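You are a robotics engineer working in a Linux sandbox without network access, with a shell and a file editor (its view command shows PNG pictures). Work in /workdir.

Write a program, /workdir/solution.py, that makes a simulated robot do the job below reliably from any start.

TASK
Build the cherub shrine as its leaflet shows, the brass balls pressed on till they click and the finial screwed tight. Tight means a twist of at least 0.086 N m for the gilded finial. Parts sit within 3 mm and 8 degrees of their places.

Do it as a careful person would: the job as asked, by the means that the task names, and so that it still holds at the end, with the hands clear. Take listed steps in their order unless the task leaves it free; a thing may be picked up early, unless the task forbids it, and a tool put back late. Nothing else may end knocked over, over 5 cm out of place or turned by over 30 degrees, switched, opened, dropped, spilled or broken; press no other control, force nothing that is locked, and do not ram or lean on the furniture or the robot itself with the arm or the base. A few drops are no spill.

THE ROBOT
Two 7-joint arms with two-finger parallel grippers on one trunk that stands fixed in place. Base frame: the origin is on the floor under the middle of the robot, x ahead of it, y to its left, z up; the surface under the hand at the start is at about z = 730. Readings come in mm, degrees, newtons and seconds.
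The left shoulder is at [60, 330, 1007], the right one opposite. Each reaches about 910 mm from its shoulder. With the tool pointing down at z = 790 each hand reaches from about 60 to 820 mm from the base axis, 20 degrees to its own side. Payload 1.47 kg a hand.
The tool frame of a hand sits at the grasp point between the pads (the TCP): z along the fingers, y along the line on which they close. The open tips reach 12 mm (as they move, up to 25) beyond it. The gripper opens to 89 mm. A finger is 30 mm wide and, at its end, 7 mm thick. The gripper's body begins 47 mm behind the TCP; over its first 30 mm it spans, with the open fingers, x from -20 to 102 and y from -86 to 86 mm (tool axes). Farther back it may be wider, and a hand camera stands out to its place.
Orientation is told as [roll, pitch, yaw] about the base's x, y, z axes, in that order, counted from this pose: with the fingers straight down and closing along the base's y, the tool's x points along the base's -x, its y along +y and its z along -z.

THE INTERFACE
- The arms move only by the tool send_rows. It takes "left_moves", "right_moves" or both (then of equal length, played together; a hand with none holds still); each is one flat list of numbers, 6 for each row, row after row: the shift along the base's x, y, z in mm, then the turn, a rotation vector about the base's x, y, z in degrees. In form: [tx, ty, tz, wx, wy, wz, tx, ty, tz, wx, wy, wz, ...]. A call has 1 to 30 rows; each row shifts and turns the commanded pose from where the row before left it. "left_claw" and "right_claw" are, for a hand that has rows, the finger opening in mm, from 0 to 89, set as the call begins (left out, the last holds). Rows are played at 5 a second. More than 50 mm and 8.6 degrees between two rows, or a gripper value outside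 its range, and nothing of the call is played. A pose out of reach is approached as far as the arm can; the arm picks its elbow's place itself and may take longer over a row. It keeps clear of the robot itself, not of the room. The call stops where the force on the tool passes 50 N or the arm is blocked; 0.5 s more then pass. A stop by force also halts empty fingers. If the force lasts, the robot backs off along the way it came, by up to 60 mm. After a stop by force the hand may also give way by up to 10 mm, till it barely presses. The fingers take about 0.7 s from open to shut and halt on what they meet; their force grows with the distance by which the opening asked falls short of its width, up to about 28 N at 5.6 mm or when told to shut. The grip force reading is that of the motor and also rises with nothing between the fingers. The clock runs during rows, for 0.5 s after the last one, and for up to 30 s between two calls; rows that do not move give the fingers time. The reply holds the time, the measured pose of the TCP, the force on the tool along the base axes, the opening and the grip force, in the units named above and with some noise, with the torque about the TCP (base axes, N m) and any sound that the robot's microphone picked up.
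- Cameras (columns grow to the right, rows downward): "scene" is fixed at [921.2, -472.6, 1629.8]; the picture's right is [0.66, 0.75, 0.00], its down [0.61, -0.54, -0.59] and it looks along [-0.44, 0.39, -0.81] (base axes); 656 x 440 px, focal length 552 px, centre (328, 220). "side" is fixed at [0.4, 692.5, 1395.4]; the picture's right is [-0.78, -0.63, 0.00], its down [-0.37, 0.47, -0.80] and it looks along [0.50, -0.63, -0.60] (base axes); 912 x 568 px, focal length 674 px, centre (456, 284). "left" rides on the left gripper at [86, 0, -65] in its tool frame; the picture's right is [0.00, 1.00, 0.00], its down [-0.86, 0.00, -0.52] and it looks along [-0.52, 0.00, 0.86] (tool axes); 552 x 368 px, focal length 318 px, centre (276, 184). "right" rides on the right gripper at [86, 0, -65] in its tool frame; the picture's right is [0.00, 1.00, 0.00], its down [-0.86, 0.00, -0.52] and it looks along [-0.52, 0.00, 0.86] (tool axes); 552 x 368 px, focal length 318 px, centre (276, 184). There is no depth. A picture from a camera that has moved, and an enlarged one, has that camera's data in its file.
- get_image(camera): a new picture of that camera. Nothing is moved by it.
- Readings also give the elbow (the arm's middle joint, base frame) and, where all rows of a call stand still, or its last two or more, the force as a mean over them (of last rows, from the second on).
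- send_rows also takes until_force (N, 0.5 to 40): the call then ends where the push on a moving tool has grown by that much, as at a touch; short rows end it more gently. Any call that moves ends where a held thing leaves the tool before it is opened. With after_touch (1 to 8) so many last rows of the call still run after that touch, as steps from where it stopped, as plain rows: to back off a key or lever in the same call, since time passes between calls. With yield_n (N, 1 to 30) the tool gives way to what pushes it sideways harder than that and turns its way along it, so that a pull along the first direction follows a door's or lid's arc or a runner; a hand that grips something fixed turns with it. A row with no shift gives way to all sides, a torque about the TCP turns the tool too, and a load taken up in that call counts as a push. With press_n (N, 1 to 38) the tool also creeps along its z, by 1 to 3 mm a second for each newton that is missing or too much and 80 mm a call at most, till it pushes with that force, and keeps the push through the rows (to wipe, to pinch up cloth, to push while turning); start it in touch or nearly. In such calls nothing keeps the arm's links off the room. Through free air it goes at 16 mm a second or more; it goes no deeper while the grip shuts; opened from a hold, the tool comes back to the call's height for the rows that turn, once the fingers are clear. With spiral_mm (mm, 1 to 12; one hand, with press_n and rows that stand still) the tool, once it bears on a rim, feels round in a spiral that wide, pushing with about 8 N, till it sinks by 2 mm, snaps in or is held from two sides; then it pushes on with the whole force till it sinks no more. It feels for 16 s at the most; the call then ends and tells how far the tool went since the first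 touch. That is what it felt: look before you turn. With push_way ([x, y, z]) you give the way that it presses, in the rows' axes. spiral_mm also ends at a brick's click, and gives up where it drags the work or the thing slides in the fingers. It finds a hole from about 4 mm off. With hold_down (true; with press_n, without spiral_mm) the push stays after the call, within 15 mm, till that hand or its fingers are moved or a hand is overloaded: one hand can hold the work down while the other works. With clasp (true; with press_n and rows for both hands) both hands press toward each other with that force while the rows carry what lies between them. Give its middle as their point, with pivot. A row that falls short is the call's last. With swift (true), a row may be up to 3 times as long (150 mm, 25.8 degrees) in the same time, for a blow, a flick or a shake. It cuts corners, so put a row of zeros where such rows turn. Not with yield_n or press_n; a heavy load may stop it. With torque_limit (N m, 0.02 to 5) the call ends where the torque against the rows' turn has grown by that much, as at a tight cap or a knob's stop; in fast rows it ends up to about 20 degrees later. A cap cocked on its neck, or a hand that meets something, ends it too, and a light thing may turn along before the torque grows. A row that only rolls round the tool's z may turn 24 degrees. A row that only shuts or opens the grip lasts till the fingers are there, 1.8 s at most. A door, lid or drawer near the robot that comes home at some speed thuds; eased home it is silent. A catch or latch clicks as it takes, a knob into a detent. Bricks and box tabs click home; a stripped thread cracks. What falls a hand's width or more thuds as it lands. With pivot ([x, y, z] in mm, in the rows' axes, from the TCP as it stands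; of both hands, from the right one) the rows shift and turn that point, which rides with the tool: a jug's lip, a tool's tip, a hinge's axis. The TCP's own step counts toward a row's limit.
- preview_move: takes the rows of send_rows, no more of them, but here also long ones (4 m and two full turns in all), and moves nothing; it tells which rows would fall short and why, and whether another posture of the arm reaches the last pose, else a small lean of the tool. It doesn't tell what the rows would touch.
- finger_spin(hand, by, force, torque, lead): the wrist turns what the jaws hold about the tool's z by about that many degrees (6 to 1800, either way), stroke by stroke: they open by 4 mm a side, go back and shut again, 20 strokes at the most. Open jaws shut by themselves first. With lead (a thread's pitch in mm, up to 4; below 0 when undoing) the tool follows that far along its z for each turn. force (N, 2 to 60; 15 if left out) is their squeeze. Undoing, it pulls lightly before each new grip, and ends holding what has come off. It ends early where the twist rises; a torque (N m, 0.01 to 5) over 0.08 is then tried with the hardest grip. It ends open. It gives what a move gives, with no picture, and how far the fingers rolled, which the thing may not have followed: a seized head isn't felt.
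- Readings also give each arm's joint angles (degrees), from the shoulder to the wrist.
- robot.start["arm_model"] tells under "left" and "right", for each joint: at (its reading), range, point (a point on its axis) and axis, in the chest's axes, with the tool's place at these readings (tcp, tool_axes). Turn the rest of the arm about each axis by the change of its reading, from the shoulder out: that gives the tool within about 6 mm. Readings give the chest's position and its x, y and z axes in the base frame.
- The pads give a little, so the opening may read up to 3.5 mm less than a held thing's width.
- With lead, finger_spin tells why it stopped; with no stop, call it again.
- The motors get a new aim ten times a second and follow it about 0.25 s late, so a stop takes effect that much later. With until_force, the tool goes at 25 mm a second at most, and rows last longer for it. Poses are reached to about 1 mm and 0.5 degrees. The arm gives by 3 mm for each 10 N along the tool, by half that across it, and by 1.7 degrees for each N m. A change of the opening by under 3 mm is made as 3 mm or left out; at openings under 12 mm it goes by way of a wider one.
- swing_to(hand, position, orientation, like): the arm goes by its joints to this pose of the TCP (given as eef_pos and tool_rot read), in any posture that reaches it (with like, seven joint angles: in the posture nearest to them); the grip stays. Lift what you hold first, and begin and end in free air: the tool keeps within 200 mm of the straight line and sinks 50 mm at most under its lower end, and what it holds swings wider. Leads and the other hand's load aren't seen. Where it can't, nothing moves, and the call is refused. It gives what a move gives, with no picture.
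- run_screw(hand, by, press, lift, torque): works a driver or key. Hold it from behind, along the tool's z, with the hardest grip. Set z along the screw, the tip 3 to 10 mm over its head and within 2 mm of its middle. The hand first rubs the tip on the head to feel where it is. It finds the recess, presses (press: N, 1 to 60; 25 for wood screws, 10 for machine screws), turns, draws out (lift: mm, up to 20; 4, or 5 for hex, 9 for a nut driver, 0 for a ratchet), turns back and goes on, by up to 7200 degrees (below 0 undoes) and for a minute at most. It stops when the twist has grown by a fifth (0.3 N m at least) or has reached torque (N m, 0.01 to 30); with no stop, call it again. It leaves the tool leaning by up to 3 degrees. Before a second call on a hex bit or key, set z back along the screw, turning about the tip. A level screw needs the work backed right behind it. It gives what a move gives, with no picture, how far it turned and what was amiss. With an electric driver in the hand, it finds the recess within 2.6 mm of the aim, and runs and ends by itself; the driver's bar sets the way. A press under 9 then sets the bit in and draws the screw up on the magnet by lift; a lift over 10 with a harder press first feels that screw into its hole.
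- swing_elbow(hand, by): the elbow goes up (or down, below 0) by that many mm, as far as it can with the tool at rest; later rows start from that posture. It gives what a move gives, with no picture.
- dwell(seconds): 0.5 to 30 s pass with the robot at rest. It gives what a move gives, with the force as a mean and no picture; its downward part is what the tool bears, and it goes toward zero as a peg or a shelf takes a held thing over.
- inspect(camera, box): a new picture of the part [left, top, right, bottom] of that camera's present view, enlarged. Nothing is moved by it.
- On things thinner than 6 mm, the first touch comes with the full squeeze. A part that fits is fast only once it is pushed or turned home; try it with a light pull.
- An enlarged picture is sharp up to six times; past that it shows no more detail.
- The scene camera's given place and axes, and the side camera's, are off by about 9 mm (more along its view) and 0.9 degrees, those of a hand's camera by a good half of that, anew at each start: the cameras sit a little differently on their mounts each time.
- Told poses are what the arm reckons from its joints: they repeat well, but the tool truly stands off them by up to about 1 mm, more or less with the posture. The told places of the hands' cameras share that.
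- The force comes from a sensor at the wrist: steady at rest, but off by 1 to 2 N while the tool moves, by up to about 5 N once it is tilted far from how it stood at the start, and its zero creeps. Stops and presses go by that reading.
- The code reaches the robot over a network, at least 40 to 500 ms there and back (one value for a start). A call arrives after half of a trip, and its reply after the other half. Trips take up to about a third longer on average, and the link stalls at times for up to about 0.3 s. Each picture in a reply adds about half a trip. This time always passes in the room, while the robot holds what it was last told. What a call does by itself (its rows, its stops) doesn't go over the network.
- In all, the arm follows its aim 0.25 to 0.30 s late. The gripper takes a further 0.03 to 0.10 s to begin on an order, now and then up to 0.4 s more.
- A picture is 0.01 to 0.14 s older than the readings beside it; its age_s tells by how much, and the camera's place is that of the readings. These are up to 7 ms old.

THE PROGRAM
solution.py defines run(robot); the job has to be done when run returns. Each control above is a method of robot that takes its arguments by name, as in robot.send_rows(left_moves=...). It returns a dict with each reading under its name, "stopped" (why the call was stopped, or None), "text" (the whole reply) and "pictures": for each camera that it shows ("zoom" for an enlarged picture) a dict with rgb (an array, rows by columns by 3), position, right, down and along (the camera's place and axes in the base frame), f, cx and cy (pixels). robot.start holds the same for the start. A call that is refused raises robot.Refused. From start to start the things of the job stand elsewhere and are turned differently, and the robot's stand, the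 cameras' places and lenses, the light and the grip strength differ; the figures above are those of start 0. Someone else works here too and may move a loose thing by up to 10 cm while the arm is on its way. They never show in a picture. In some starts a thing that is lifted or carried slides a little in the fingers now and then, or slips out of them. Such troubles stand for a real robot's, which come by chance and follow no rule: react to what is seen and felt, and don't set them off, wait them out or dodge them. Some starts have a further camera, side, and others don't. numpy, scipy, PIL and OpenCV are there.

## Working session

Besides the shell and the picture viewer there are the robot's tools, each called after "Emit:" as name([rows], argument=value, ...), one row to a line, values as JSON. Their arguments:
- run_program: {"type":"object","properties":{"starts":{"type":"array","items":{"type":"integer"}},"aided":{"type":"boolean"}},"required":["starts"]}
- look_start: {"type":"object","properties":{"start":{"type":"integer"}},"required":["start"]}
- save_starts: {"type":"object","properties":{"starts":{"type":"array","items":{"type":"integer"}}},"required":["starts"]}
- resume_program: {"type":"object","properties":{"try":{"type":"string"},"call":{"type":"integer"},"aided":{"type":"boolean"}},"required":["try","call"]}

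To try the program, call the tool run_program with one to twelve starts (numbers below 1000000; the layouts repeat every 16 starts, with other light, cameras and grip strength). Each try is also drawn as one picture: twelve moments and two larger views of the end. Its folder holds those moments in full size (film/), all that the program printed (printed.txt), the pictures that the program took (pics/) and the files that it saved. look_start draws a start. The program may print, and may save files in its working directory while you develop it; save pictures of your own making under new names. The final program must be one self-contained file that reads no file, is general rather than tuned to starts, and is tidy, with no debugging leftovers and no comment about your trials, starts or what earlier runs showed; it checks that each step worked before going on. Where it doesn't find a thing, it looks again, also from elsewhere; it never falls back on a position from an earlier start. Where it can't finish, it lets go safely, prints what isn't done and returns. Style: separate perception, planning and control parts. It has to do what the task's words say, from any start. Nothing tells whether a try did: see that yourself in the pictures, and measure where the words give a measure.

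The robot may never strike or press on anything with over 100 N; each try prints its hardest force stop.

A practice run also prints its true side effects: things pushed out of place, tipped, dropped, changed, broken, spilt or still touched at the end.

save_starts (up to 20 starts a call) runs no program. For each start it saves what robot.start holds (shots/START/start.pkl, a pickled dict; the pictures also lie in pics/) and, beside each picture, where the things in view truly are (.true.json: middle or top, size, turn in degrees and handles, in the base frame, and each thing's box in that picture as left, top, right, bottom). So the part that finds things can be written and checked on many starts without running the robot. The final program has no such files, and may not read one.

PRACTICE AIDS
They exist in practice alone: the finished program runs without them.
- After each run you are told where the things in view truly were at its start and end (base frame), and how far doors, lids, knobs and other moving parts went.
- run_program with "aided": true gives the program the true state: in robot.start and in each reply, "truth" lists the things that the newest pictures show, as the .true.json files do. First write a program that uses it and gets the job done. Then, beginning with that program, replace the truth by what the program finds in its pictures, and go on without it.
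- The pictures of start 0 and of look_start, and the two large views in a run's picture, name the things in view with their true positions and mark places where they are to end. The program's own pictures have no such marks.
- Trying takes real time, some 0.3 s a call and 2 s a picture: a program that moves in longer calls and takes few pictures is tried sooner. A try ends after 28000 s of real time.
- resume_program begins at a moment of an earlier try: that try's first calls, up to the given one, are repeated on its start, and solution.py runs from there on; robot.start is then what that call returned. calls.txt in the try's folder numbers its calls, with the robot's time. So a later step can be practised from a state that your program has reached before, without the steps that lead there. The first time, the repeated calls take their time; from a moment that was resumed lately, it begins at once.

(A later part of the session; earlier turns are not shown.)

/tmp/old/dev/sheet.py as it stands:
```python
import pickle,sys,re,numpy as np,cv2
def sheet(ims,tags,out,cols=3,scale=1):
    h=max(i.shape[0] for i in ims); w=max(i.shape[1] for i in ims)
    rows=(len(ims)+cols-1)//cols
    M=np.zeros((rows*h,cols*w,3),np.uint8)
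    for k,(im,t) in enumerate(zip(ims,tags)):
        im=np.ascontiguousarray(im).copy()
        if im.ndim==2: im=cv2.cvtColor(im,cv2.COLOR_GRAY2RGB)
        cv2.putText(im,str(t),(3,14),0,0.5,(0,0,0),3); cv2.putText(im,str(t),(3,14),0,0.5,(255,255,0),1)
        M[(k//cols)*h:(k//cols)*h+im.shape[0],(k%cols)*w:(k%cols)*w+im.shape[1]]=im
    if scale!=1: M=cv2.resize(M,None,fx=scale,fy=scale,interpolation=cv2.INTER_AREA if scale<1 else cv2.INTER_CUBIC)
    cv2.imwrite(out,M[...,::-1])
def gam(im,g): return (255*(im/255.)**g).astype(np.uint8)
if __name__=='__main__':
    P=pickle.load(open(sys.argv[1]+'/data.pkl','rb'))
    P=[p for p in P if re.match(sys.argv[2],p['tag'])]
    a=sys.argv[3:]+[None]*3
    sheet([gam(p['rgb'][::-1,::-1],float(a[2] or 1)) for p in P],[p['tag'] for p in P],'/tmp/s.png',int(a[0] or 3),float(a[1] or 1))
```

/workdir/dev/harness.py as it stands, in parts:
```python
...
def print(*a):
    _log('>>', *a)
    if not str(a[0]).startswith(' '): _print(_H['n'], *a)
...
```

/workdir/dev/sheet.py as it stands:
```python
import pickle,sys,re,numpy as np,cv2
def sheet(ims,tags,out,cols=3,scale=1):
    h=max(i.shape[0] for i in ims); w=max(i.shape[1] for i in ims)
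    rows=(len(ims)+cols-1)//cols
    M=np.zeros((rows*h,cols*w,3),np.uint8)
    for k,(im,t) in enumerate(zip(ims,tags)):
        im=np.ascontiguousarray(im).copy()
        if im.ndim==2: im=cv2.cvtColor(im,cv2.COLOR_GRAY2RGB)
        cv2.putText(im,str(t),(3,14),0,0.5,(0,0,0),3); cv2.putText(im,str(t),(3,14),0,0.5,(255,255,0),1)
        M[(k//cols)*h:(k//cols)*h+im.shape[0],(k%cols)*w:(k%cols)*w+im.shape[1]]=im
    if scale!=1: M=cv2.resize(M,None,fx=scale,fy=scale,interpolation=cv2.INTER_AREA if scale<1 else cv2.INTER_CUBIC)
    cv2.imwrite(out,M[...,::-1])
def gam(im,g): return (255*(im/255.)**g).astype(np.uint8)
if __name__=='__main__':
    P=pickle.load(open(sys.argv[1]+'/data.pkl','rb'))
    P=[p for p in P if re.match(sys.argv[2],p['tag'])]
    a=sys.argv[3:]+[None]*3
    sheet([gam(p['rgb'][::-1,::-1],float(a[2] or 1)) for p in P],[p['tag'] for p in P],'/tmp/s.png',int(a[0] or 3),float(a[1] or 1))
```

View /workdir/runs/062_start140/film.png

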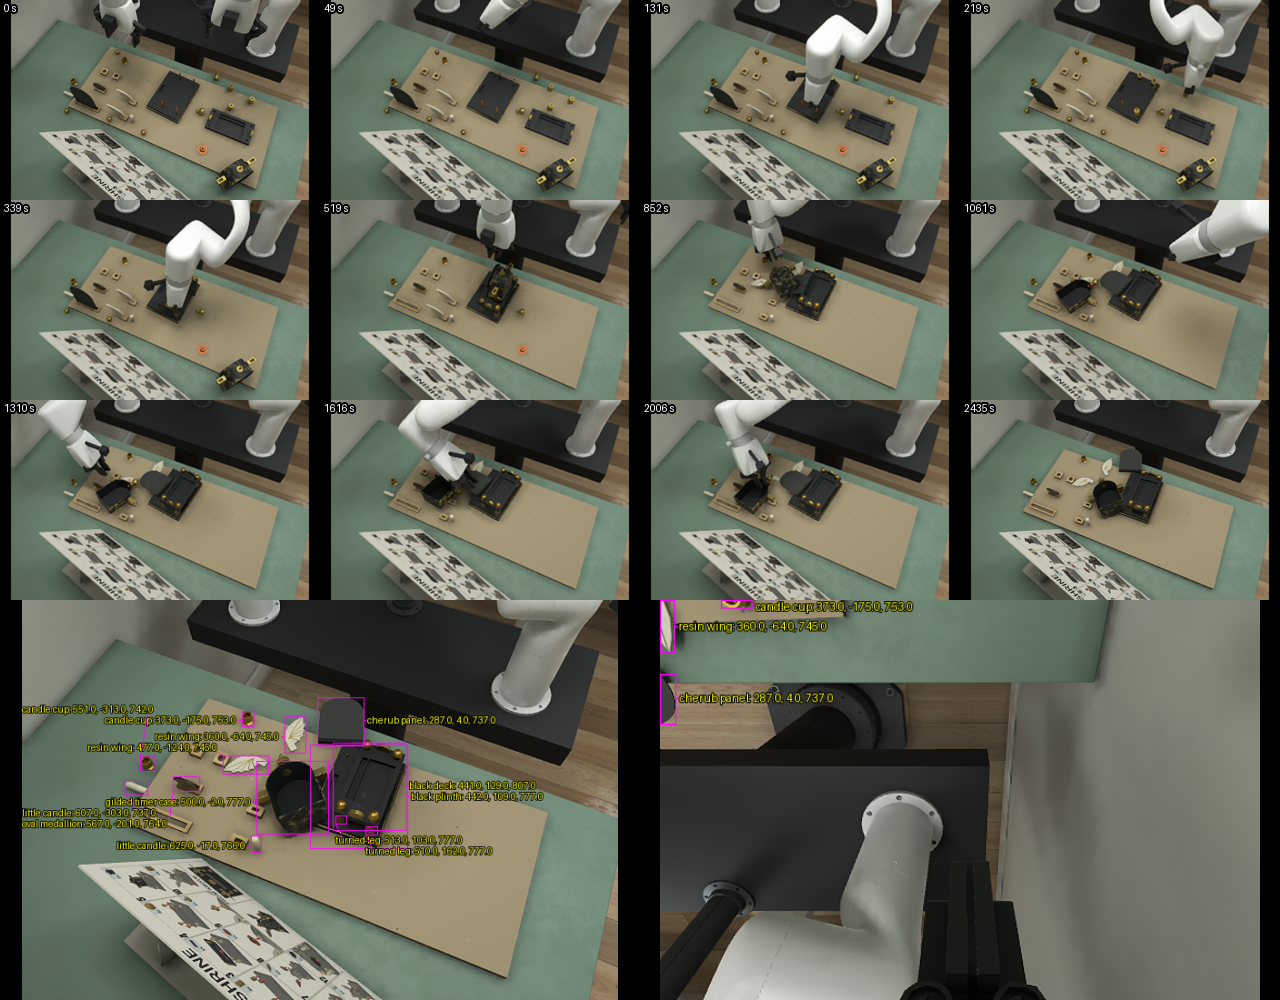

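View /workdir/runs/062_start144/film.png

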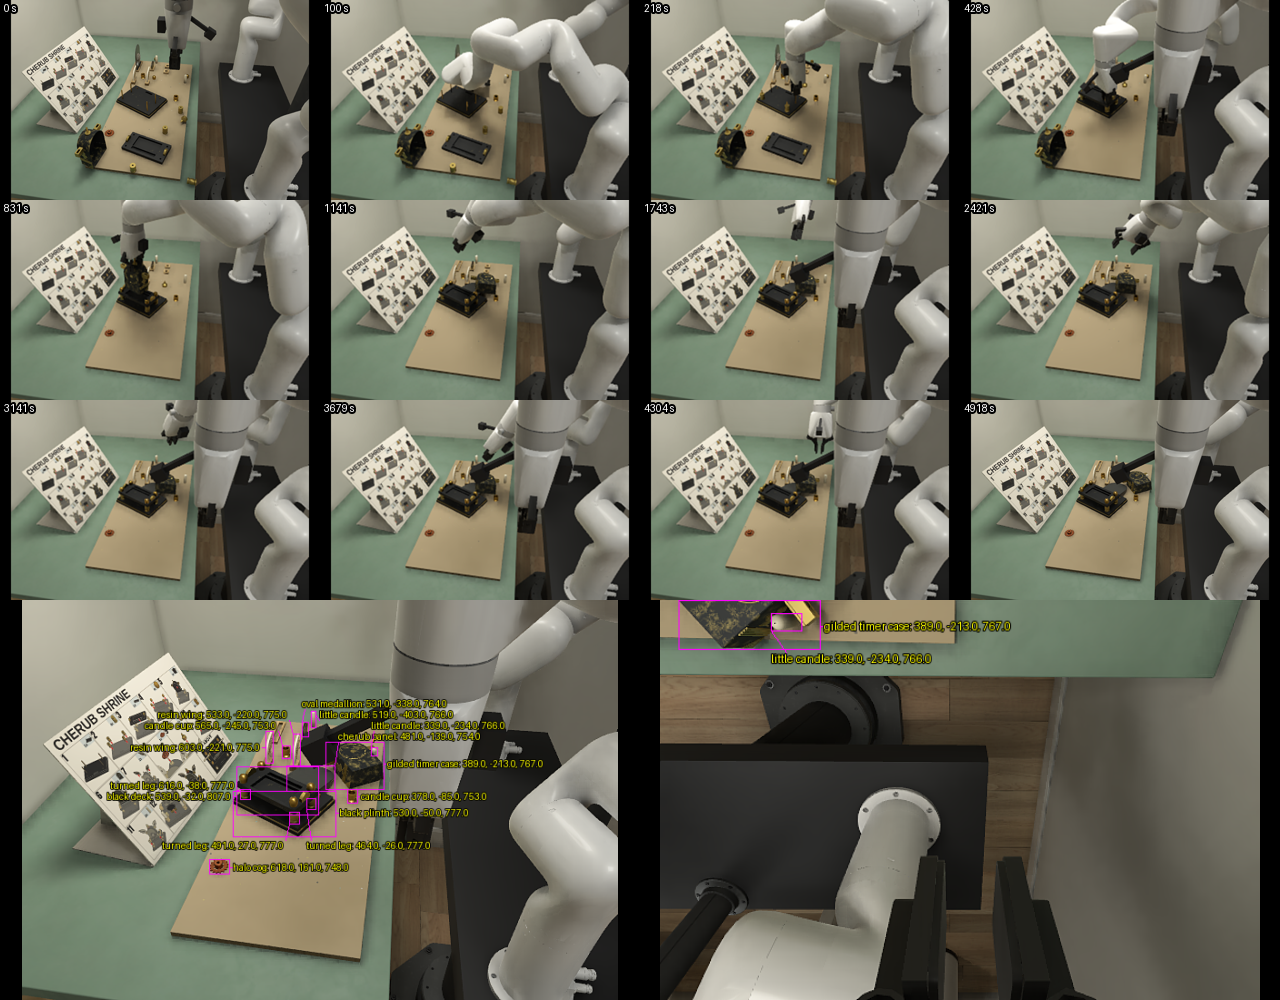

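```bash
cd /workdir; cat src/80_job.py
```

```text
# ---------------------------------------------------------------------------
# Control: taking and seating the parts, and the job as a whole
# ---------------------------------------------------------------------------

HOVER = 3.0
ENTERED = {step.kind: 0.35 * step.kind.engagement for step in STEPS} | {BALL: 4.5, WING: 9, FINIAL: 8.5}
LEAST_LEAD = {BALL: -0.08, CUP: -0.08, DECK: -0.08, CANDLE: 0.05}  # In support, over the same part reversed.
PRESSES = (27, 38, 38, 38)
TIGHTENING = 0.11
THREAD_TURNS = 6  # Of 1 mm each.
RECOIL = 1.8  # How far the case is left turned back in its play when a spin stops at its torque.
MOST_SETBACKS = 15


class Builder(Workplace):
    """Carries out the leaflet's steps.

    `setbacks` counts those of the present step, and `unchecked` is its part while that has been
    let go in its seat but hasn't been seen to sit there. `barred` are the makeshift grips
    that have missed a part as it lies.
    """

    def __init__(self, robot):
        super().__init__(robot)
        self.setbacks, self.unchecked, self.barred, self.faults = 0, None, [], []

    def planner(self, part, holder=None, seat=None):
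        planner = Planner(self.scene, list(self.hands), part.kind, seat, self.barred)
        if holder:
            planner.holding(holder.arm, part, replace(holder.grasp, tool=inverse(holder.held.pose)))
        return planner

    def pick(self, hand, move):
        """Makes sure from close by how a part lies, takes it and lifts it."""
        thing, scene, name = move.thing, self.scene, move.thing.kind.name
        hand.set_gap(min(hand.gap, move.grasp.opening))
        self.go(hand, hand.beside(move.pick, back=STANDOFF))
        hand.set_gap(move.grasp.opening)
        view, hiders = hand.close_up(thing.corners), scene.hiders([thing])
        seen, result = recognise([thing], [view], hiders, 2)
        if seen.support < 0.3 and result.extent > thing.shape.radius:
            raise Setback(f"the {name} isn't where it was", thing)
        if thing.kind in LEAST_LEAD and thing not in self.studied:
            rival, _ = recognise([seen.reversed()], [view], hiders, 2)
            if seen.support < max(rival.support + LEAST_LEAD[thing.kind], 0.5 * (thing.kind is BALL)):
                raise Setback(f"the {name} needed a closer look", None if self.study(thing) else thing)
        tool = min(equivalents(seen) @ move.grasp.tool, key=lambda tool: length(turn_between(tool, move.pick)))
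        makeshift = move.grasp.cost >= MAKESHIFT
        self.barred += [move.grasp.grip] * makeshift
        hand.take(seen, move.grasp, tool, lost=thing)
        self.barred.clear()
        scene.loose.remove(thing)
        self.lift(hand, scene.sunk(seen), further=(makeshift or move.grasp.rough) * seen.shape.radius)

    def lift(self, hand, sunk=0, further=0):
        tool = hand.tool
        hand.slide(shift(z=sunk + 3) @ tool, hand.beside(tool, up=sunk + LIFT + further), pace=7)

    def check_hold(self, hand):
        """Measures how the part sits between the fingers."""
        view = hand.close_up(hand.part.corners).from_tool(hand.mount, fingers(hand.gap))
        result = fit_slid(hand.held, view, hand.gap, anyhow=self.setbacks % 2)
        if result.support > 0.25:
            hand.held = hand.held.at(result.pose)

    def check_face(self, hand):
        """Has the other hand measure the hold on a flat part, or on a large one that has given trouble."""
        if edge_on(hand.held) or self.setbacks and hand.held.kind in LARGE:
            with suppress(NoWay):
                view = self.show(hand)
                result = fit_face(hand.held, view, hand.gap)
                held = hand.held.at(result.pose) if result.support > 0.25 else hand.held
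                hand.held = rightly_facing([held, held.at(held.pose @ shift(y=3.4) @ turn(z=180))], [view], ())[0]
                if hand.held is not held:
                    raise Setback(f"the {held.kind.name} faces the other way")

    def set_down(self, hand, move):
        """Leaves the part in the hand at a move's goal."""
        self.check_face(hand)
        self.go(hand, hand.beside(move.place, up=STAND_DEPTH + LIFT))
        self.check_hold(hand)
        above = shift(z=6) @ tool_for(hand.held, move.goal.at(move.place @ inverse(move.grasp.tool)), move.place)
        if self.scene.room(above, load_balls(hand.gap)) < 0:
            above = shift(z=6) @ move.place
        hand.slide(above, until_force=8)
        hand.must_be_at(above)
        hand.lower(9, 2.5)
        self.scene.loose.append(move.goal)
        hand.let_go()
        hand.back_off()

    def hand_over(self, giver, move):
        """Holds the part up for the other hand to take."""
        taker = self.other(giver)
        self.check_face(giver)
        self.go(giver, move.place)
        self.check_hold(giver)
        if not giver.part.is_like(move.goal):
            raise Setback(f"the {giver.held.kind.name} has turned in the fingers")
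        taker.set_gap(move.taken.opening + 10)
        self.travel(taker, giver.part.pose @ move.taken.tool @ shift(z=-HANDOVER_STANDOFF))
        taker.settle()
        part = giver.part
        views = [hand.close_up(part.corners) for hand in (giver, taker)]
        for view in views:
            view.hiders = fingers(giver.gap, giver.tool) + fingers(taker.gap, taker.tool)
        part = part.at(fit(part, views, [2, 2, 2, 5, 5, 5], 4).pose)
        taker.take(part, move.taken, part.pose @ move.taken.tool)
        giver.let_go()
        giver.slide(giver.beside(giver.tool, back=HANDOVER_STANDOFF))

    def vantage(self, hand, above, step):
        """A pose that shows the shrine well, and the foot of a dark part against the bright board."""
        scene, rated = self.scene, []
        hosts = [scene.shrine[number] for number in {0, step.host} if not STEPS[number].kind.round]
        for tool in vantages(hand.arm, above, load_balls(hand.gap, hand.held), self.obstacles(hand)):
            view = hand.view_at(tool, hand.lens)
            merit = 1
            if step.kind in (CASE, PANEL, MEDALLION):
                foot = np.unique(transform(tool, hand.held.foot), axis=0)
                foot = foot[length(foot - view.eye).argsort()[:2]]
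                foot = np.linspace(*foot, 5)
                backdrop = np.linspace(foot, view.on_level(view.project(foot), LEVELS[1]), 15).reshape(-1, 3)
                merit = 0.5 + distance_to([scene.leaflet, *scene.shrine], backdrop).min() / 20
            merit = min(merit, *[firmness(host, view, scene.hiders([host]), above[:3, 3]) / 15 for host in hosts])
            if merit >= 1:
                return tool
            rated.append((merit, tool))
        return max(rated, key=lambda pair: pair[0])[1]

    def aim(self, hand, step, near):
        """Measures the part and its seat, and brings the one close above the other."""
        scene, kind = self.scene, step.kind
        self.check_face(hand)
        self.go(hand, self.vantage(hand, hand.beside(near, up=kind.engagement + LIFT), step))
        views = [hand.view()]
        if not scene.follow_host(0, views, (1, 4)):
            raise Setback("the shrine isn't where it was", scene.shrine[0])
        self.check_hold(hand)
        if step.host:
            views.append(hand.close_up(scene.seat(step).foot + kind.engagement * UP, 40))
            scene.follow_host(step.host, views, (1, 3))
        home = tool_for(hand.held, scene.target(step), near)
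        if scene.room(shift(z=kind.engagement + HOVER) @ home, load_balls(hand.gap)) < 0:
            raise Setback(f"the {kind.name} has slid too far in the fingers")
        if length(hand.way_to(hand.beside(home, up=kind.engagement + LIFT))[:3]) > 20:
            self.travel(hand, hand.beside(home, up=kind.engagement + LIFT))
        hand.slide(shift(z=kind.engagement + 9) @ home, pace=8)
        hand.settle()
        close = hand.close_up(np.r_[hand.part.foot, scene.seat(step).foot + kind.engagement * UP], 30)
        close.doubt = 0
        hold = fit_held(hand.held, close.from_tool(hand.mount, fingers(hand.gap)), hand.gap, 0.3)
        hand.held = hand.held.at(hold.pose)
        scene.follow_host(step.host, [*views, close], (0.6,))

    def peck(self, hand, home, rub=False):
        """Lowers the part till it touches, lets a chamfer guide it, and gives its height over its seat.

        If it hasn't entered, it is lifted again.
        """
        kind = hand.held.kind

        def height():
            return -hand.way_to(home)[2]

        hand.lower(height() + 1.5, 7 if kind.round else 3)
        landing = height()
        if landing > ENTERED[kind] if kind.round else 2.5 < landing < kind.engagement - 3.5:
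            hand.push_down(5, rows=5, give=1)
            if ENTERED[kind] < height() < landing - 1.5:
                hand.lower(height() + 1.5, 7)
        if rub and height() > ENTERED[kind]:
            hand.feel_round()
        landing = height()
        if landing >= ENTERED[kind]:
            hand.slide(shift(z=max(kind.engagement - landing, 0) + HOVER + 1) @ hand.tool, pace=3)
        return landing

    def insert(self, hand, home):
        """Lowers the part into its seat, trying further and further aside whenever it lands on the rim.

        The deck, which sits firmly in the fingers, is at last rubbed round on its rods. Tells whether the part is in.
        """
        kind = hand.held.kind
        axes = (home @ hand.held.pose)[:2, :2] * (1, 1.8 if kind in (PANEL, MEDALLION) else 1)
        eye, foot = (hand.tool @ hand.mount)[:3, 3], hand.part.foot
        sight = foot[length(foot - eye).argmin()] - eye
        flat = edge_on(hand.held)
        correction, asides = np.zeros(2), 3 if flat or kind in LARGE else 7
        numbers = (0, 0, *(np.arange(asides) + asides * self.setbacks) % 21 + 1, 0)
        for count, number in enumerate(numbers, 1):
            aside = 0.45 * np.sqrt(number) * np.exp(2.4j * number)
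            offset = correction + axes @ (aside.real, aside.imag)
            hand.align(shift(*offset, kind.engagement + HOVER) @ home)
            height = self.peck(hand, home, rub=count == len(numbers) and kind is DECK)
            if height < ENTERED[kind]:
                return True
            if not flat:  # One camera can't tell distances well, so a miss in height is one along its line of sight.
                correction = np.clip(height - kind.engagement, -4 if kind.round else -1, 4) * sight[:2] / sight[2]
        return False

    def insert_by_corner(self, hand, home, side):
        """Dips a front corner of the case into its recess, draws it against both walls and rights it there.

        Tells whether the case is in.
        """
        seat = home @ hand.held.pose
        outward, tilt = seat[:3, :3] @ (side, -0.5, 0), seat[:3, :3] @ (4, 2.5 * side, 0)
        corner = transform(seat, (48 * side, -25, 0))

        def pose(out, height, lean):
            return shift(*out * outward + height * UP) @ turned(home, lean * tilt, corner)

        hand.slide(pose(-3, CASE.engagement + HOVER, 1), pace=5)
        hand.lower(HOVER + 6, 2)
        height = (hand.tool - pose(0, 0, 1))[2, 3] + 0.5
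        hand.slide(*[pose(3, height, lean) for lean in (1, 0.7, 0.35, 0)], pose(2, height, 0), pace=1.5, until_force=9)
        return self.peck(hand, home) < ENTERED[CASE]

    def press_on(self, hand, ball):
        """Presses a ball down with the shut fingertips, harder each time, and tells whether it has clicked."""
        tool = hand.tool
        touching = shift(*ball.middle - transform(tool, (tip_reach(0) + 10) * UP)) @ tool
        hand.slide(tool @ shift(z=-20), shift(z=3) @ touching, pace=8)
        hand.set_gap(0)
        for force in PRESSES:
            hand.push_down(force)
            if length(hand.way_to(touching)[:2]) > 7:  # The fingertips are sliding off.
                break
            hand.push_down(1)
            sounds = " ".join(hand.link.heard)
            if sounds.rfind("snap") > sounds.rfind("pop"):
                return True
        return False

    def screw_on(self, hand, shoulder):
        """Spins the finial down onto its shoulder and tells whether it has come tight.

        The fingers creep upward as they work, so they are set straight round it time and again.
        If it binds early, it is started anew. At last the case is turned straight again by it.
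        """
        turns = 0
        for _ in range(12):
            tool = turned(hand.tool, turn_onto(hand.tool[:3, 2], -UP))
            tool[:3, 3] = shoulder + (tip_reach(hand.grasp.width) + max(THREAD_TURNS - turns, 0)) * UP
            hand.set_gap(max(hand.gap, hand.grasp.opening))
            hand.slide(tool, pace=3, until_force=6)
            reply = hand.link.call("finger_spin", hand=hand.side, by=800, torque=TIGHTENING, lead=1)
            turns += reply["fingers rolled"] / 360
            if "torque asked for" in (reply["stopped"] or ""):
                if turns > THREAD_TURNS / 2:
                    hand.set_gap(0)
                    hand.play([[0, 0, 0, 0, 0, -RECOIL / 2]] * 2, torque_limit=TIGHTENING)
                    hand.set_gap(hand.grasp.opening)
                    return True
                hand.link.call("finger_spin", hand=hand.side, by=-360 * turns - 90, lead=-1)
                turns = 0
        return False

    def seat(self, hand, step, near):
        """Puts the part in the hand into its seat and makes it fast if it is meant to be."""
        scene, kind = self.scene, step.kind
        self.aim(hand, step, near)
        free_force = hand.reading("force")
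        hand.link.heard.clear()
        home = tool_for(hand.held, scene.target(step), near)
        if kind is CASE:
            entered = any(self.insert_by_corner(hand, home, side) for side in SIDES)
        else:
            entered = self.insert(hand, home)
        if not entered:
            raise Setback(f"the {kind.name} doesn't go into its seat")
        hand.ease(free_force)
        part = hand.part
        self.unchecked, seat = part, scene.seat(step, part)
        hand.let_go()
        tight = kind is FINIAL and self.screw_on(hand, np.r_[part.middle[:2], seat.pose[2, 3]])
        clicked = kind is BALL and self.press_on(hand, part)
        hand.back_off()
        if tight or clicked:
            self.accept(seat)
        elif kind not in (BALL, FINIAL) and (seen := scene.glance_at(seat, hand.close_up(seat.corners))):
            self.accept(seen)

    def check_seat(self, step):
        """Looks from all round at the part that has been let go in its seat."""
        scene, kind, seat = self.scene, step.kind, self.scene.seat(step)
        views = self.look_round(seat.middle, 190 + 1.5 * seat.shape.radius)
        for host in sorted({0, step.host}):
            scene.follow_host(host, views, (1, 4))
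        seat, self.unchecked = scene.seat(step, self.unchecked), None
        part = scene.examine(seat, views)
        if part.support < 0.3:
            raise Setback(f"the {kind.name} isn't in its seat", seat)
        if length(part.middle - seat.middle) > (1.8 if kind is BALL else 3.5) or part.angle_to(seat.pose) > 7:
            scene.loose.append(part)
            raise Setback(f"the {kind.name} hasn't gone home")
        if kind is FINIAL:
            self.faults.append("tightening the finial")
        self.accept(part)

    def accept(self, part):
        self.scene.shrine.append(part)
        self.setbacks, self.unchecked = 0, None

    def lay_down(self, hand):
        """Lowers the part in the hand onto a free place, anyhow, and gives it as it was let go."""
        tool = self.planner(hand.part, hand).laying(hand.arm, hand.tool, hand.held)
        if tool is None:
            raise Setback(f"there is no room to put the {hand.held.kind.name} down")
        self.go(hand, hand.beside(tool, up=STAND_DEPTH + LIFT))
        hand.slide(shift(z=15) @ tool, pace=8, until_force=4)
        hand.lower(25, 2.5)
        part = hand.part
        hand.let_go()
        hand.back_off()
        return part

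    def put_aside(self, hand):
        """Gets rid of the part in the hand, if possible so that it stays as it is set down, and gives it."""
        part = hand.part
        move = self.planner(part, hand).move_aside(part, {STANDING, *part.kind.rests} - {ON_ITS_TIP, UPENDED})
        if np.isinf(move.cost):
            return self.lay_down(hand)
        self.set_down(hand, move)
        return move.goal

    def drag(self, hand, move):
        """Draws a part along under the shut fingertips, and gives it as it should lie then."""
        hand.set_gap(0)
        self.go(hand, hand.beside(move.pick, back=STANDOFF))
        hand.slide(move.pick @ shift(z=-20), shift(z=3) @ move.pick, pace=6, until_force=6)
        hand.lower(15, 2)
        self.scene.loose.remove(move.thing)
        hand.slide(move.place @ inverse(move.pick) @ hand.tool, pace=3.5, press_n=5, push_way=[0, 0, -1])
        self.lift(hand)
        return move.goal

    def make_way(self, part, holder):
        """Moves a part that has no way to its seat into the open, and gives it to be looked at anew."""
        self.barred.clear()
        if any(arm.shunned for arm in self.hands):
            for arm in self.hands:
                arm.shunned.clear()
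        elif holder:
            return self.put_aside(holder)
        elif part in self.studied:
            planner = self.planner(part)
            pick, drag = planner.rough_pick(part), planner.drag(part)
            awkward = part.kind in (*FLAT, CANDLE) or np.isinf(pick.cost) or self.setbacks > 3
            if awkward and np.isfinite(drag.cost):
                return self.drag(self.hands[drag.arm], drag)
            if np.isfinite(pick.cost):
                self.pick(self.hands[pick.arm], pick)
                return self.lay_down(self.hands[pick.arm])
        return None if holder else part

    def secure(self, part):
        """Stands a part up on a free place, and tells whether there was a way to."""
        move = self.planner(part).move_aside(part, [STANDING])
        if np.isfinite(move.cost):
            self.pick(self.hands[move.arm], move)
            self.set_down(self.hands[move.arm], move)
        return np.isfinite(move.cost)

    def advance(self, step, parts, holder=None):
        """Brings one of the parts into the step's seat, or one move nearer to it."""
        scene = self.scene
        if step.kind is WING and len(parts) == 2 and not self.surplus()[WING]:
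            parts = [one_of_pair(scene, list(self.hands), parts)]
        planner = self.planner(parts[0], holder, scene.target(step))
        move = planner.first_move(parts)
        if np.isinf(move.cost):
            part = parts[self.setbacks % len(parts)]
            raise Setback(f"there was no way to bring the {step.kind.name} to its seat", self.make_way(part, holder))
        hand = self.hands[move.arm]
        if not holder:
            self.pick(hand, move)
        if move.goal is planner.seat:
            self.seat(hand, step, move.place)
        elif move.taken:
            self.hand_over(hand, move)
        else:
            self.set_down(hand, move)

    def do(self, step):
        """Does what is next for a step."""
        if self.unchecked:
            return self.check_seat(step)
        for hand in self.hands.values():
            if hand.held:
                return self.advance(step, [hand.part], hand) if hand.held.kind is step.kind else self.put_aside(hand)
        for kind in self.missing(LARGE):
            return self.hunt(kind)
        loose = self.scene.loose
        unclear = [part for part in loose if part.kind is BALL and not part.upright and part not in self.studied]
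        if any(self.secure(part) for part in self.scene.at_the_brink() if part not in unclear):
            return None
        if unclear:
            return self.study(unclear[0]) or self.find_again(unclear[0])
        parts = [part for part in loose if part.kind is step.kind]
        return self.advance(step, parts) if parts else self.hunt(step.kind)

    def get_clear(self, lost=None):
        """Takes a hand that is in among the things back into free air."""
        for hand in self.hands.values():
            other = self.other(hand)
            further = [thing for thing in (lost, other.held and other.part) if thing]
            if self.scene.room(hand.tool, load_balls(hand.gap, hand.held), further) < 12:
                if hand.held:
                    self.lift(hand)
                else:
                    hand.set_gap(hand.gap + 8)
                    hand.back_off()

    def recover(self, setback):
        """Gets ready to go on after a setback. A part that keeps giving trouble is put down and looked at anew."""
        self.get_clear(setback.lost)
        if setback.lost:
            self.find_again(setback.lost)
        elif isinstance(setback, Bump):
            self.survey(ROUND_THE_BOARD, SURVEY_DISTANCES[0])
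        for hand in self.hands.values():
            if hand.held and STANDING in hand.held.kind.rests and self.setbacks % 3 == 0:
                self.find_again(self.put_aside(hand))

    def build(self):
        """Goes through the steps till all are done or one has been tried too often."""
        setback = None
        while (done := len(self.scene.shrine)) < len(STEPS):
            try:
                if setback:
                    self.recover(setback)
                setback = None
                self.do(STEPS[done])
            except Setback as trouble:
                print(f"Step {done}: {trouble}.")
                setback, self.setbacks = trouble, self.setbacks + 1
                if self.setbacks > MOST_SETBACKS or self.vain_hunts == len(SURVEY_DISTANCES):
                    return

    def finish(self):
        """Empties the hands and takes them away."""
        for _ in range(4):
            try:
                self.get_clear()
                for hand in sorted(self.hands.values(), key=lambda hand: not hand.held):
                    if hand.held:
                        self.put_aside(hand)
                    self.park(hand)
                return
            except Setback as trouble:
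                print(f"While finishing: {trouble}.")


def run(robot):
    builder = Builder(robot)
    try:
        builder.get_ready()
        builder.build()
    except Exception as trouble:  # Whatever has stopped the work, the hands still have to be emptied.
        print(f"Stopped: {trouble!r}.")
    done = 0
    if builder.scene:
        builder.finish()
        done = len(builder.scene.shrine)
    undone = builder.faults + [f"seating the {step.kind.name}" for step in STEPS[max(done, 1):]]
    print(f"Not done: {', '.join(undone)}." if undone else "The shrine is built.")
```

```bash
cd /workdir/dev; cat > /tmp/x.py <<'E'
import cv2, numpy as np
from sheet import sheet,gam
d='/workdir/runs/062_start140/pics/'
n=['536_zoom','545_left','546_zoom','547_zoom','550_zoom','611_left','615_left','619_left','622_zoom']
sheet([gam(cv2.imread(d+f+'.png')[...,::-1],.55) for f in n],n,'/tmp/s1.png',3,1)
import glob,os
d='/workdir/runs/062_start144/pics/'
fs=sorted(os.path.basename(f)[:-4] for f in glob.glob(d+'*.png'))
n=[f for f in fs if 560<=int(f.split('_')[0])<=700]
print(n)
E
python3 - < /tmp/x.py; sed -n '560,640p' /workdir/runs/062_start144/calls.txt | tr '\n' ';'; cat /workdir/src/70_hand.py
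```

```text
['563_left', '564_zoom', '565_zoom', '571_zoom', '588_zoom', '592_left', '593_zoom', '594_zoom', '600_zoom', '616_zoom', '620_left', '621_zoom', '622_zoom', '627_zoom', '635_zoom', '640_zoom', '651_zoom', '655_right', '656_zoom', '657_zoom', '667_right', '671_right', '675_right', '680_right', '684_right', '690_left', '695_left', '699_left']
560 893.9 s send_rows;561 894.9 s send_rows;562 896.5 s send_rows;563 898.9 s swing_to;564 900.0 s dwell;565 903.7 s swing_to;566 904.7 s dwell;567 904.8 s inspect;568 908.9 s swing_to;569 911.3 s swing_to;570 912.3 s dwell;571 912.4 s get_image;572 912.5 s inspect;573 912.7 s inspect;574 914.6 s swing_to;575 915.7 s swing_to;576 917.7 s send_rows;577 918.8 s dwell;578 918.8 s inspect;579 920.0 s send_rows;580 922.7 s send_rows;581 926.3 s send_rows;582 928.3 s send_rows;583 929.5 s send_rows;584 931.5 s send_rows;585 931.5 s inspect;586 933.2 s send_rows;587 935.5 s swing_to;588 937.7 s swing_to;589 938.7 s dwell;590 938.8 s inspect;591 939.9 s send_rows;592 943.3 s send_rows;593 944.7 s send_rows;594 946.7 s send_rows;595 948.3 s swing_to;596 949.7 s swing_to;597 950.7 s dwell;598 952.0 s send_rows;599 955.6 s swing_to;600 956.7 s dwell;601 956.7 s inspect;602 960.7 s swing_to;603 962.0 s swing_to;604 963.1 s dwell;605 963.1 s get_image;606 963.3 s inspect;607 963.5 s inspect;608 964.8 s swing_to;609 965.4 s send_rows;610 966.5 s dwell;611 967.7 s send_rows;612 969.5 s send_rows;613 970.7 s swing_to;614 971.9 s dwell;615 973.5 s send_rows;616 973.5 s get_image;617 976.0 s swing_to;618 977.0 s dwell;619 978.5 s send_rows;620 978.5 s get_image;621 981.1 s swing_to;622 982.1 s dwell;623 984.1 s send_rows;624 984.2 s get_image;625 995.6 s swing_to;626 996.6 s swing_to;627 997.7 s dwell;628 999.3 s send_rows;629 999.3 s get_image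;630 1001.0 s swing_to;631 1002.1 s dwell;632 1003.5 s send_rows;633 1003.5 s get_image;634 1005.0 s swing_to;635 1007.3 s swing_to;636 1010.2 s swing_to;637 1011.3 s dwell;638 1013.5 s send_rows;639 1013.5 s get_image;640 1020.5 s swing_to;# ---------------------------------------------------------------------------
# Control: one hand's moves, grip and camera
# ---------------------------------------------------------------------------

COMPLIANCE = np.array([0.15, 0.15, 0.28])


class Setback(Exception):
    """Something didn't go as planned. `lost` is a thing that has to be found again."""

    def __init__(self, message, lost=None):
        super().__init__(message)
        self.lost = lost


class Refusal(Setback):
    """The robot would not do what it was told."""


class NoWay(Setback):
    """An arm can't get to where it is wanted."""


class Bump(Setback):
    """An arm has met something that wasn't known to be there."""


class Link:
    """The robot's controls, its newest readings and the sounds that it has heard."""

    def __init__(self, robot):
        self.robot, self.readings, self.heard = robot, dict(robot.start), []

    def call(self, control, **arguments):
        try:
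            reply = getattr(self.robot, control)(**arguments)
        except self.robot.Refused as refusal:
            raise Refusal(f"{control} was refused: {refusal}") from refusal
        self.readings.update(reply)
        if reply.get("heard"):
            self.heard.append(str(reply["heard"]))
        return reply


class Hand:
    """A gripper with its camera. `held` is the part in it, in the tool's frame, and `grasp` how it is held."""

    def __init__(self, link, side):
        self.link, self.side, self.arm = link, side, Arm(side, link.readings)
        self.lens = link.readings["pictures"][side]
        self.mount, self.cast, self.held, self.grasp = CAMERA, (0, 0), None, None

    def reading(self, name):
        return np.array(self.link.readings[f"{self.side}_{name}"], float)

    @property
    def tool(self):
        roll, pitch, yaw = self.reading("tool_rot")
        return shift(*self.reading("eef_pos")) @ turn(z=yaw) @ turn(y=pitch) @ turn(x=roll) @ DOWN

    @property
    def gap(self):
        return float(self.reading("finger_gap"))

    @property
    def resting(self):
        return length(self.way_to(self.arm.rest)) < 10

    @property
    def part(self):
        """The part in the hand, where it is now."""
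        return self.held.at(self.tool @ self.held.pose)

    def _move(self, control, **arguments):
        """Calls a control and makes sure that the part in the hand is still there."""
        reply = self.link.call(control, **arguments)
        if self.held and ("left the tool" in (reply["stopped"] or "") or self.gap < 0.4 * self.grasp.width):
            part, self.held = self.part, None
            self.settle()
            if self.gap > 1.5:  # The closing fingers have caught it by another part of it.
                self.lower(60, 2)
                self.let_go()
            raise Setback(f"the {part.kind.name} slipped out of the fingers", part)
        return reply

    def play(self, rows, claw=None, **options):
        options[f"{self.side}_moves"] = np.ravel(rows).round(3).tolist()
        if claw is not None:
            options[f"{self.side}_claw"] = float(claw)
        return self._move("send_rows", **options)

    def set_gap(self, opening):
        if abs(opening - self.gap) > 2:
            self.play(np.zeros((2, 6)), min(opening, WIDEST))

    def way_to(self, goal):
        return np.r_[(goal - self.tool)[:3, 3], turn_between(self.tool, goal)]

    def slide(self, *goals, pace=15.0, **options):
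        """Goes straight from pose to pose, by about `pace` mm a row."""
        poses = [self.tool, *goals]
        ways = [np.r_[(end - start)[:3, 3], turn_between(start, end)] for start, end in zip(poses, poses[1:])]
        counts = np.array([max(length(way[:3]) / pace, length(way[3:]) / 5) for way in ways])
        counts = (counts * min(1, (30 - len(ways)) / (counts.sum() + 1e-9))).astype(int) + 1
        return self.play(np.repeat(ways / counts[:, None], counts, 0), **options)

    def must_be_at(self, tool, lost=None):
        """Makes sure that the hand has come to a pose."""
        if length(self.way_to(tool)[:3]) > 3:
            self.arm.shun(tool)
            raise Setback(f"the {self.side} hand was held up", lost)

    def align(self, tool):
        """Edges toward a pose till the held part's foot is within its play of it."""
        foot = self.held.foot
        self.slide(tool, pace=6)
        for _ in range(7):
            if length((transform(tool, foot) - transform(self.tool, foot))[:, :2]).max() < self.held.kind.play:
                break
            self.play([0.6 * self.way_to(tool)])
        self.must_be_at(tool)

    def lower(self, depth, force):
        """Goes straight down, slowly where it begins and ends, and stops at a touch."""
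        count = int(min(depth, 12 + (depth - 12) / 3)) + 1
        from_end = np.minimum(np.arange(count), np.arange(count)[::-1])
        sizes = np.clip(from_end - 4, 1, 4)
        return self.play(np.outer(sizes / sizes.sum(), (0, 0, -depth, 0, 0, 0)), until_force=force)

    def push_down(self, force, rows=8, give=1.5):
        """Presses down, giving way to the sides so that the push stays straight."""
        self.play(np.zeros((rows, 6)), press_n=force, push_way=[0, 0, -1], yield_n=give)

    def feel_round(self):
        """Goes round in a small spiral, pressing lightly, till the held part sinks."""
        self.play(np.zeros((3, 6)), press_n=8, push_way=[0, 0, -1], spiral_mm=3)

    def ease(self, free_force):
        """Gives way till the hand bears no more than it did in free air."""
        for _ in range(2):
            push = self.reading("force") - free_force
            if length(push) > 4:
                self.play([[*push * COMPLIANCE, 0, 0, 0]])

    def take(self, part, grasp, tool, lost=None):
        """Slides the open fingers over a part and shuts them on it."""
        self.slide(self.beside(tool, back=50))
        self.slide(self.beside(tool, back=30), tool @ shift(z=-10), tool, pace=4, until_force=6)
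        self.must_be_at(tool, lost)
        if grasp.shallow:
            self.slide(tool @ shift(z=5), pace=0.7, until_force=2)
            if grasp.width < 10:  # Beside the panel's foot a finger lands on the relief; nearly shut, it gets deeper.
                self.set_gap(grasp.width + 4.5)
                self.slide(self.tool @ shift(z=4), pace=0.7, until_force=2)
        self.set_gap(0)
        if grasp.rough and self.gap > 2:
            grasp = replace(grasp, width=self.gap)
        if not max(grasp.width - 4, 1) < self.gap < grasp.width + (1.3 if part.kind is BALL else 2.5):
            raise Setback(f"the fingers missed the {part.kind.name}", lost)
        pose = shift(*(inverse(self.tool) @ tool)[:3, 3] * (1, 0, 1)) @ inverse(grasp.tool)
        if part.kind is COG:
            pose = pose @ turn(z=yaw_of(inverse(tool @ pose) @ part.pose))
        self.held, self.grasp = part.at(pose), grasp

    def let_go(self):
        self.held = None
        self.set_gap(self.grasp.opening)

    def beside(self, tool, back=0.0, up=0.0):
        """A pose behind or above another, as far as the arm reaches."""
        pose = shift(z=up) @ tool @ shift(z=-back)
        return self.arm.within_reach(pose[None])[0]

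    def back_off(self):
        tool = self.tool
        self.slide(tool @ shift(z=-10), self.beside(tool, back=30), self.beside(tool, back=STANDOFF))

    def _swing(self, tool, posture):
        angles = Rotation.from_matrix((tool @ DOWN)[:3, :3]).as_euler("xyz", degrees=True)
        self._move("swing_to", hand=self.side, position=tool[:3, 3].tolist(), orientation=angles.tolist(),
                   like=posture.tolist())
        if length(self.way_to(tool)) > 8:
            self.arm.shun(tool)
            raise Bump(f"the {self.side} arm was held up on its way")

    def swing(self, goal):
        """Goes to a pose by the joints; if that is refused, feels its way along the same path by rows."""
        start, end = self.reading("joint angles"), self.arm.postures(goal[None])[0][0]
        with suppress(Refusal):
            self._swing(goal, end)
            return
        postures = np.linspace(start, end, int(abs(end - start).max() / 12) + 2)[1:]
        for posture, tool in zip(postures, [*self.arm.tools(postures)[:-1], goal]):
            self.slide(tool, pace=5, until_force=8)
            if length(self.way_to(tool)) > 8:
                self.arm.shun(goal)
                raise NoWay(f"the {self.side} arm finds no way")
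            with suppress(Refusal):
                self._swing(tool, posture)  # Brings the elbow back to where it was planned.

    def settle(self):
        self._move("dwell", seconds=0.5)

    def picture(self, box=None):
        if box is None:
            return self.link.call("get_image", camera=self.side)["pictures"][self.side]
        return self.link.call("inspect", camera=self.side, box=[float(edge) for edge in box])["pictures"]["zoom"]

    def view(self, box=None):
        """A new picture, with the camera's calibrated pose."""
        picture, tool = self.picture(box), self.tool
        axes = np.column_stack([picture[axis] for axis in ("right", "down", "along")])
        tool[:3, :3] = Rotation.from_matrix(axes @ CAMERA[:3, :3].T).as_matrix()
        return self.view_at(tool, picture)

    def view_at(self, tool, picture):
        hiders = fingers(self.gap, tool) + ([self.held.at(tool @ self.held.pose)] if self.held else [])
        return View(picture, tool @ self.mount, hiders, cast=self.cast)

    def close_up(self, points, margin=25):
        return self.view(self.box_around(points, margin))

    def box_around(self, points, margin):
        """The part of the camera's view, shaped like the whole, that shows points with a margin in pixels."""
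        pixels = View(self.lens, self.tool @ self.mount).project(points)
        whole = np.array(self.lens["rgb"].shape[1::-1])
        low, high = np.clip([pixels.min(0) - margin, pixels.max(0) + margin], 0, whole)
        size = whole * np.clip(((high - low) / whole).max(), 1 / 5, 1)
        corner = np.clip((low + high - size) / 2, 0, whole - size)
        return np.r_[corner, corner + size]
```

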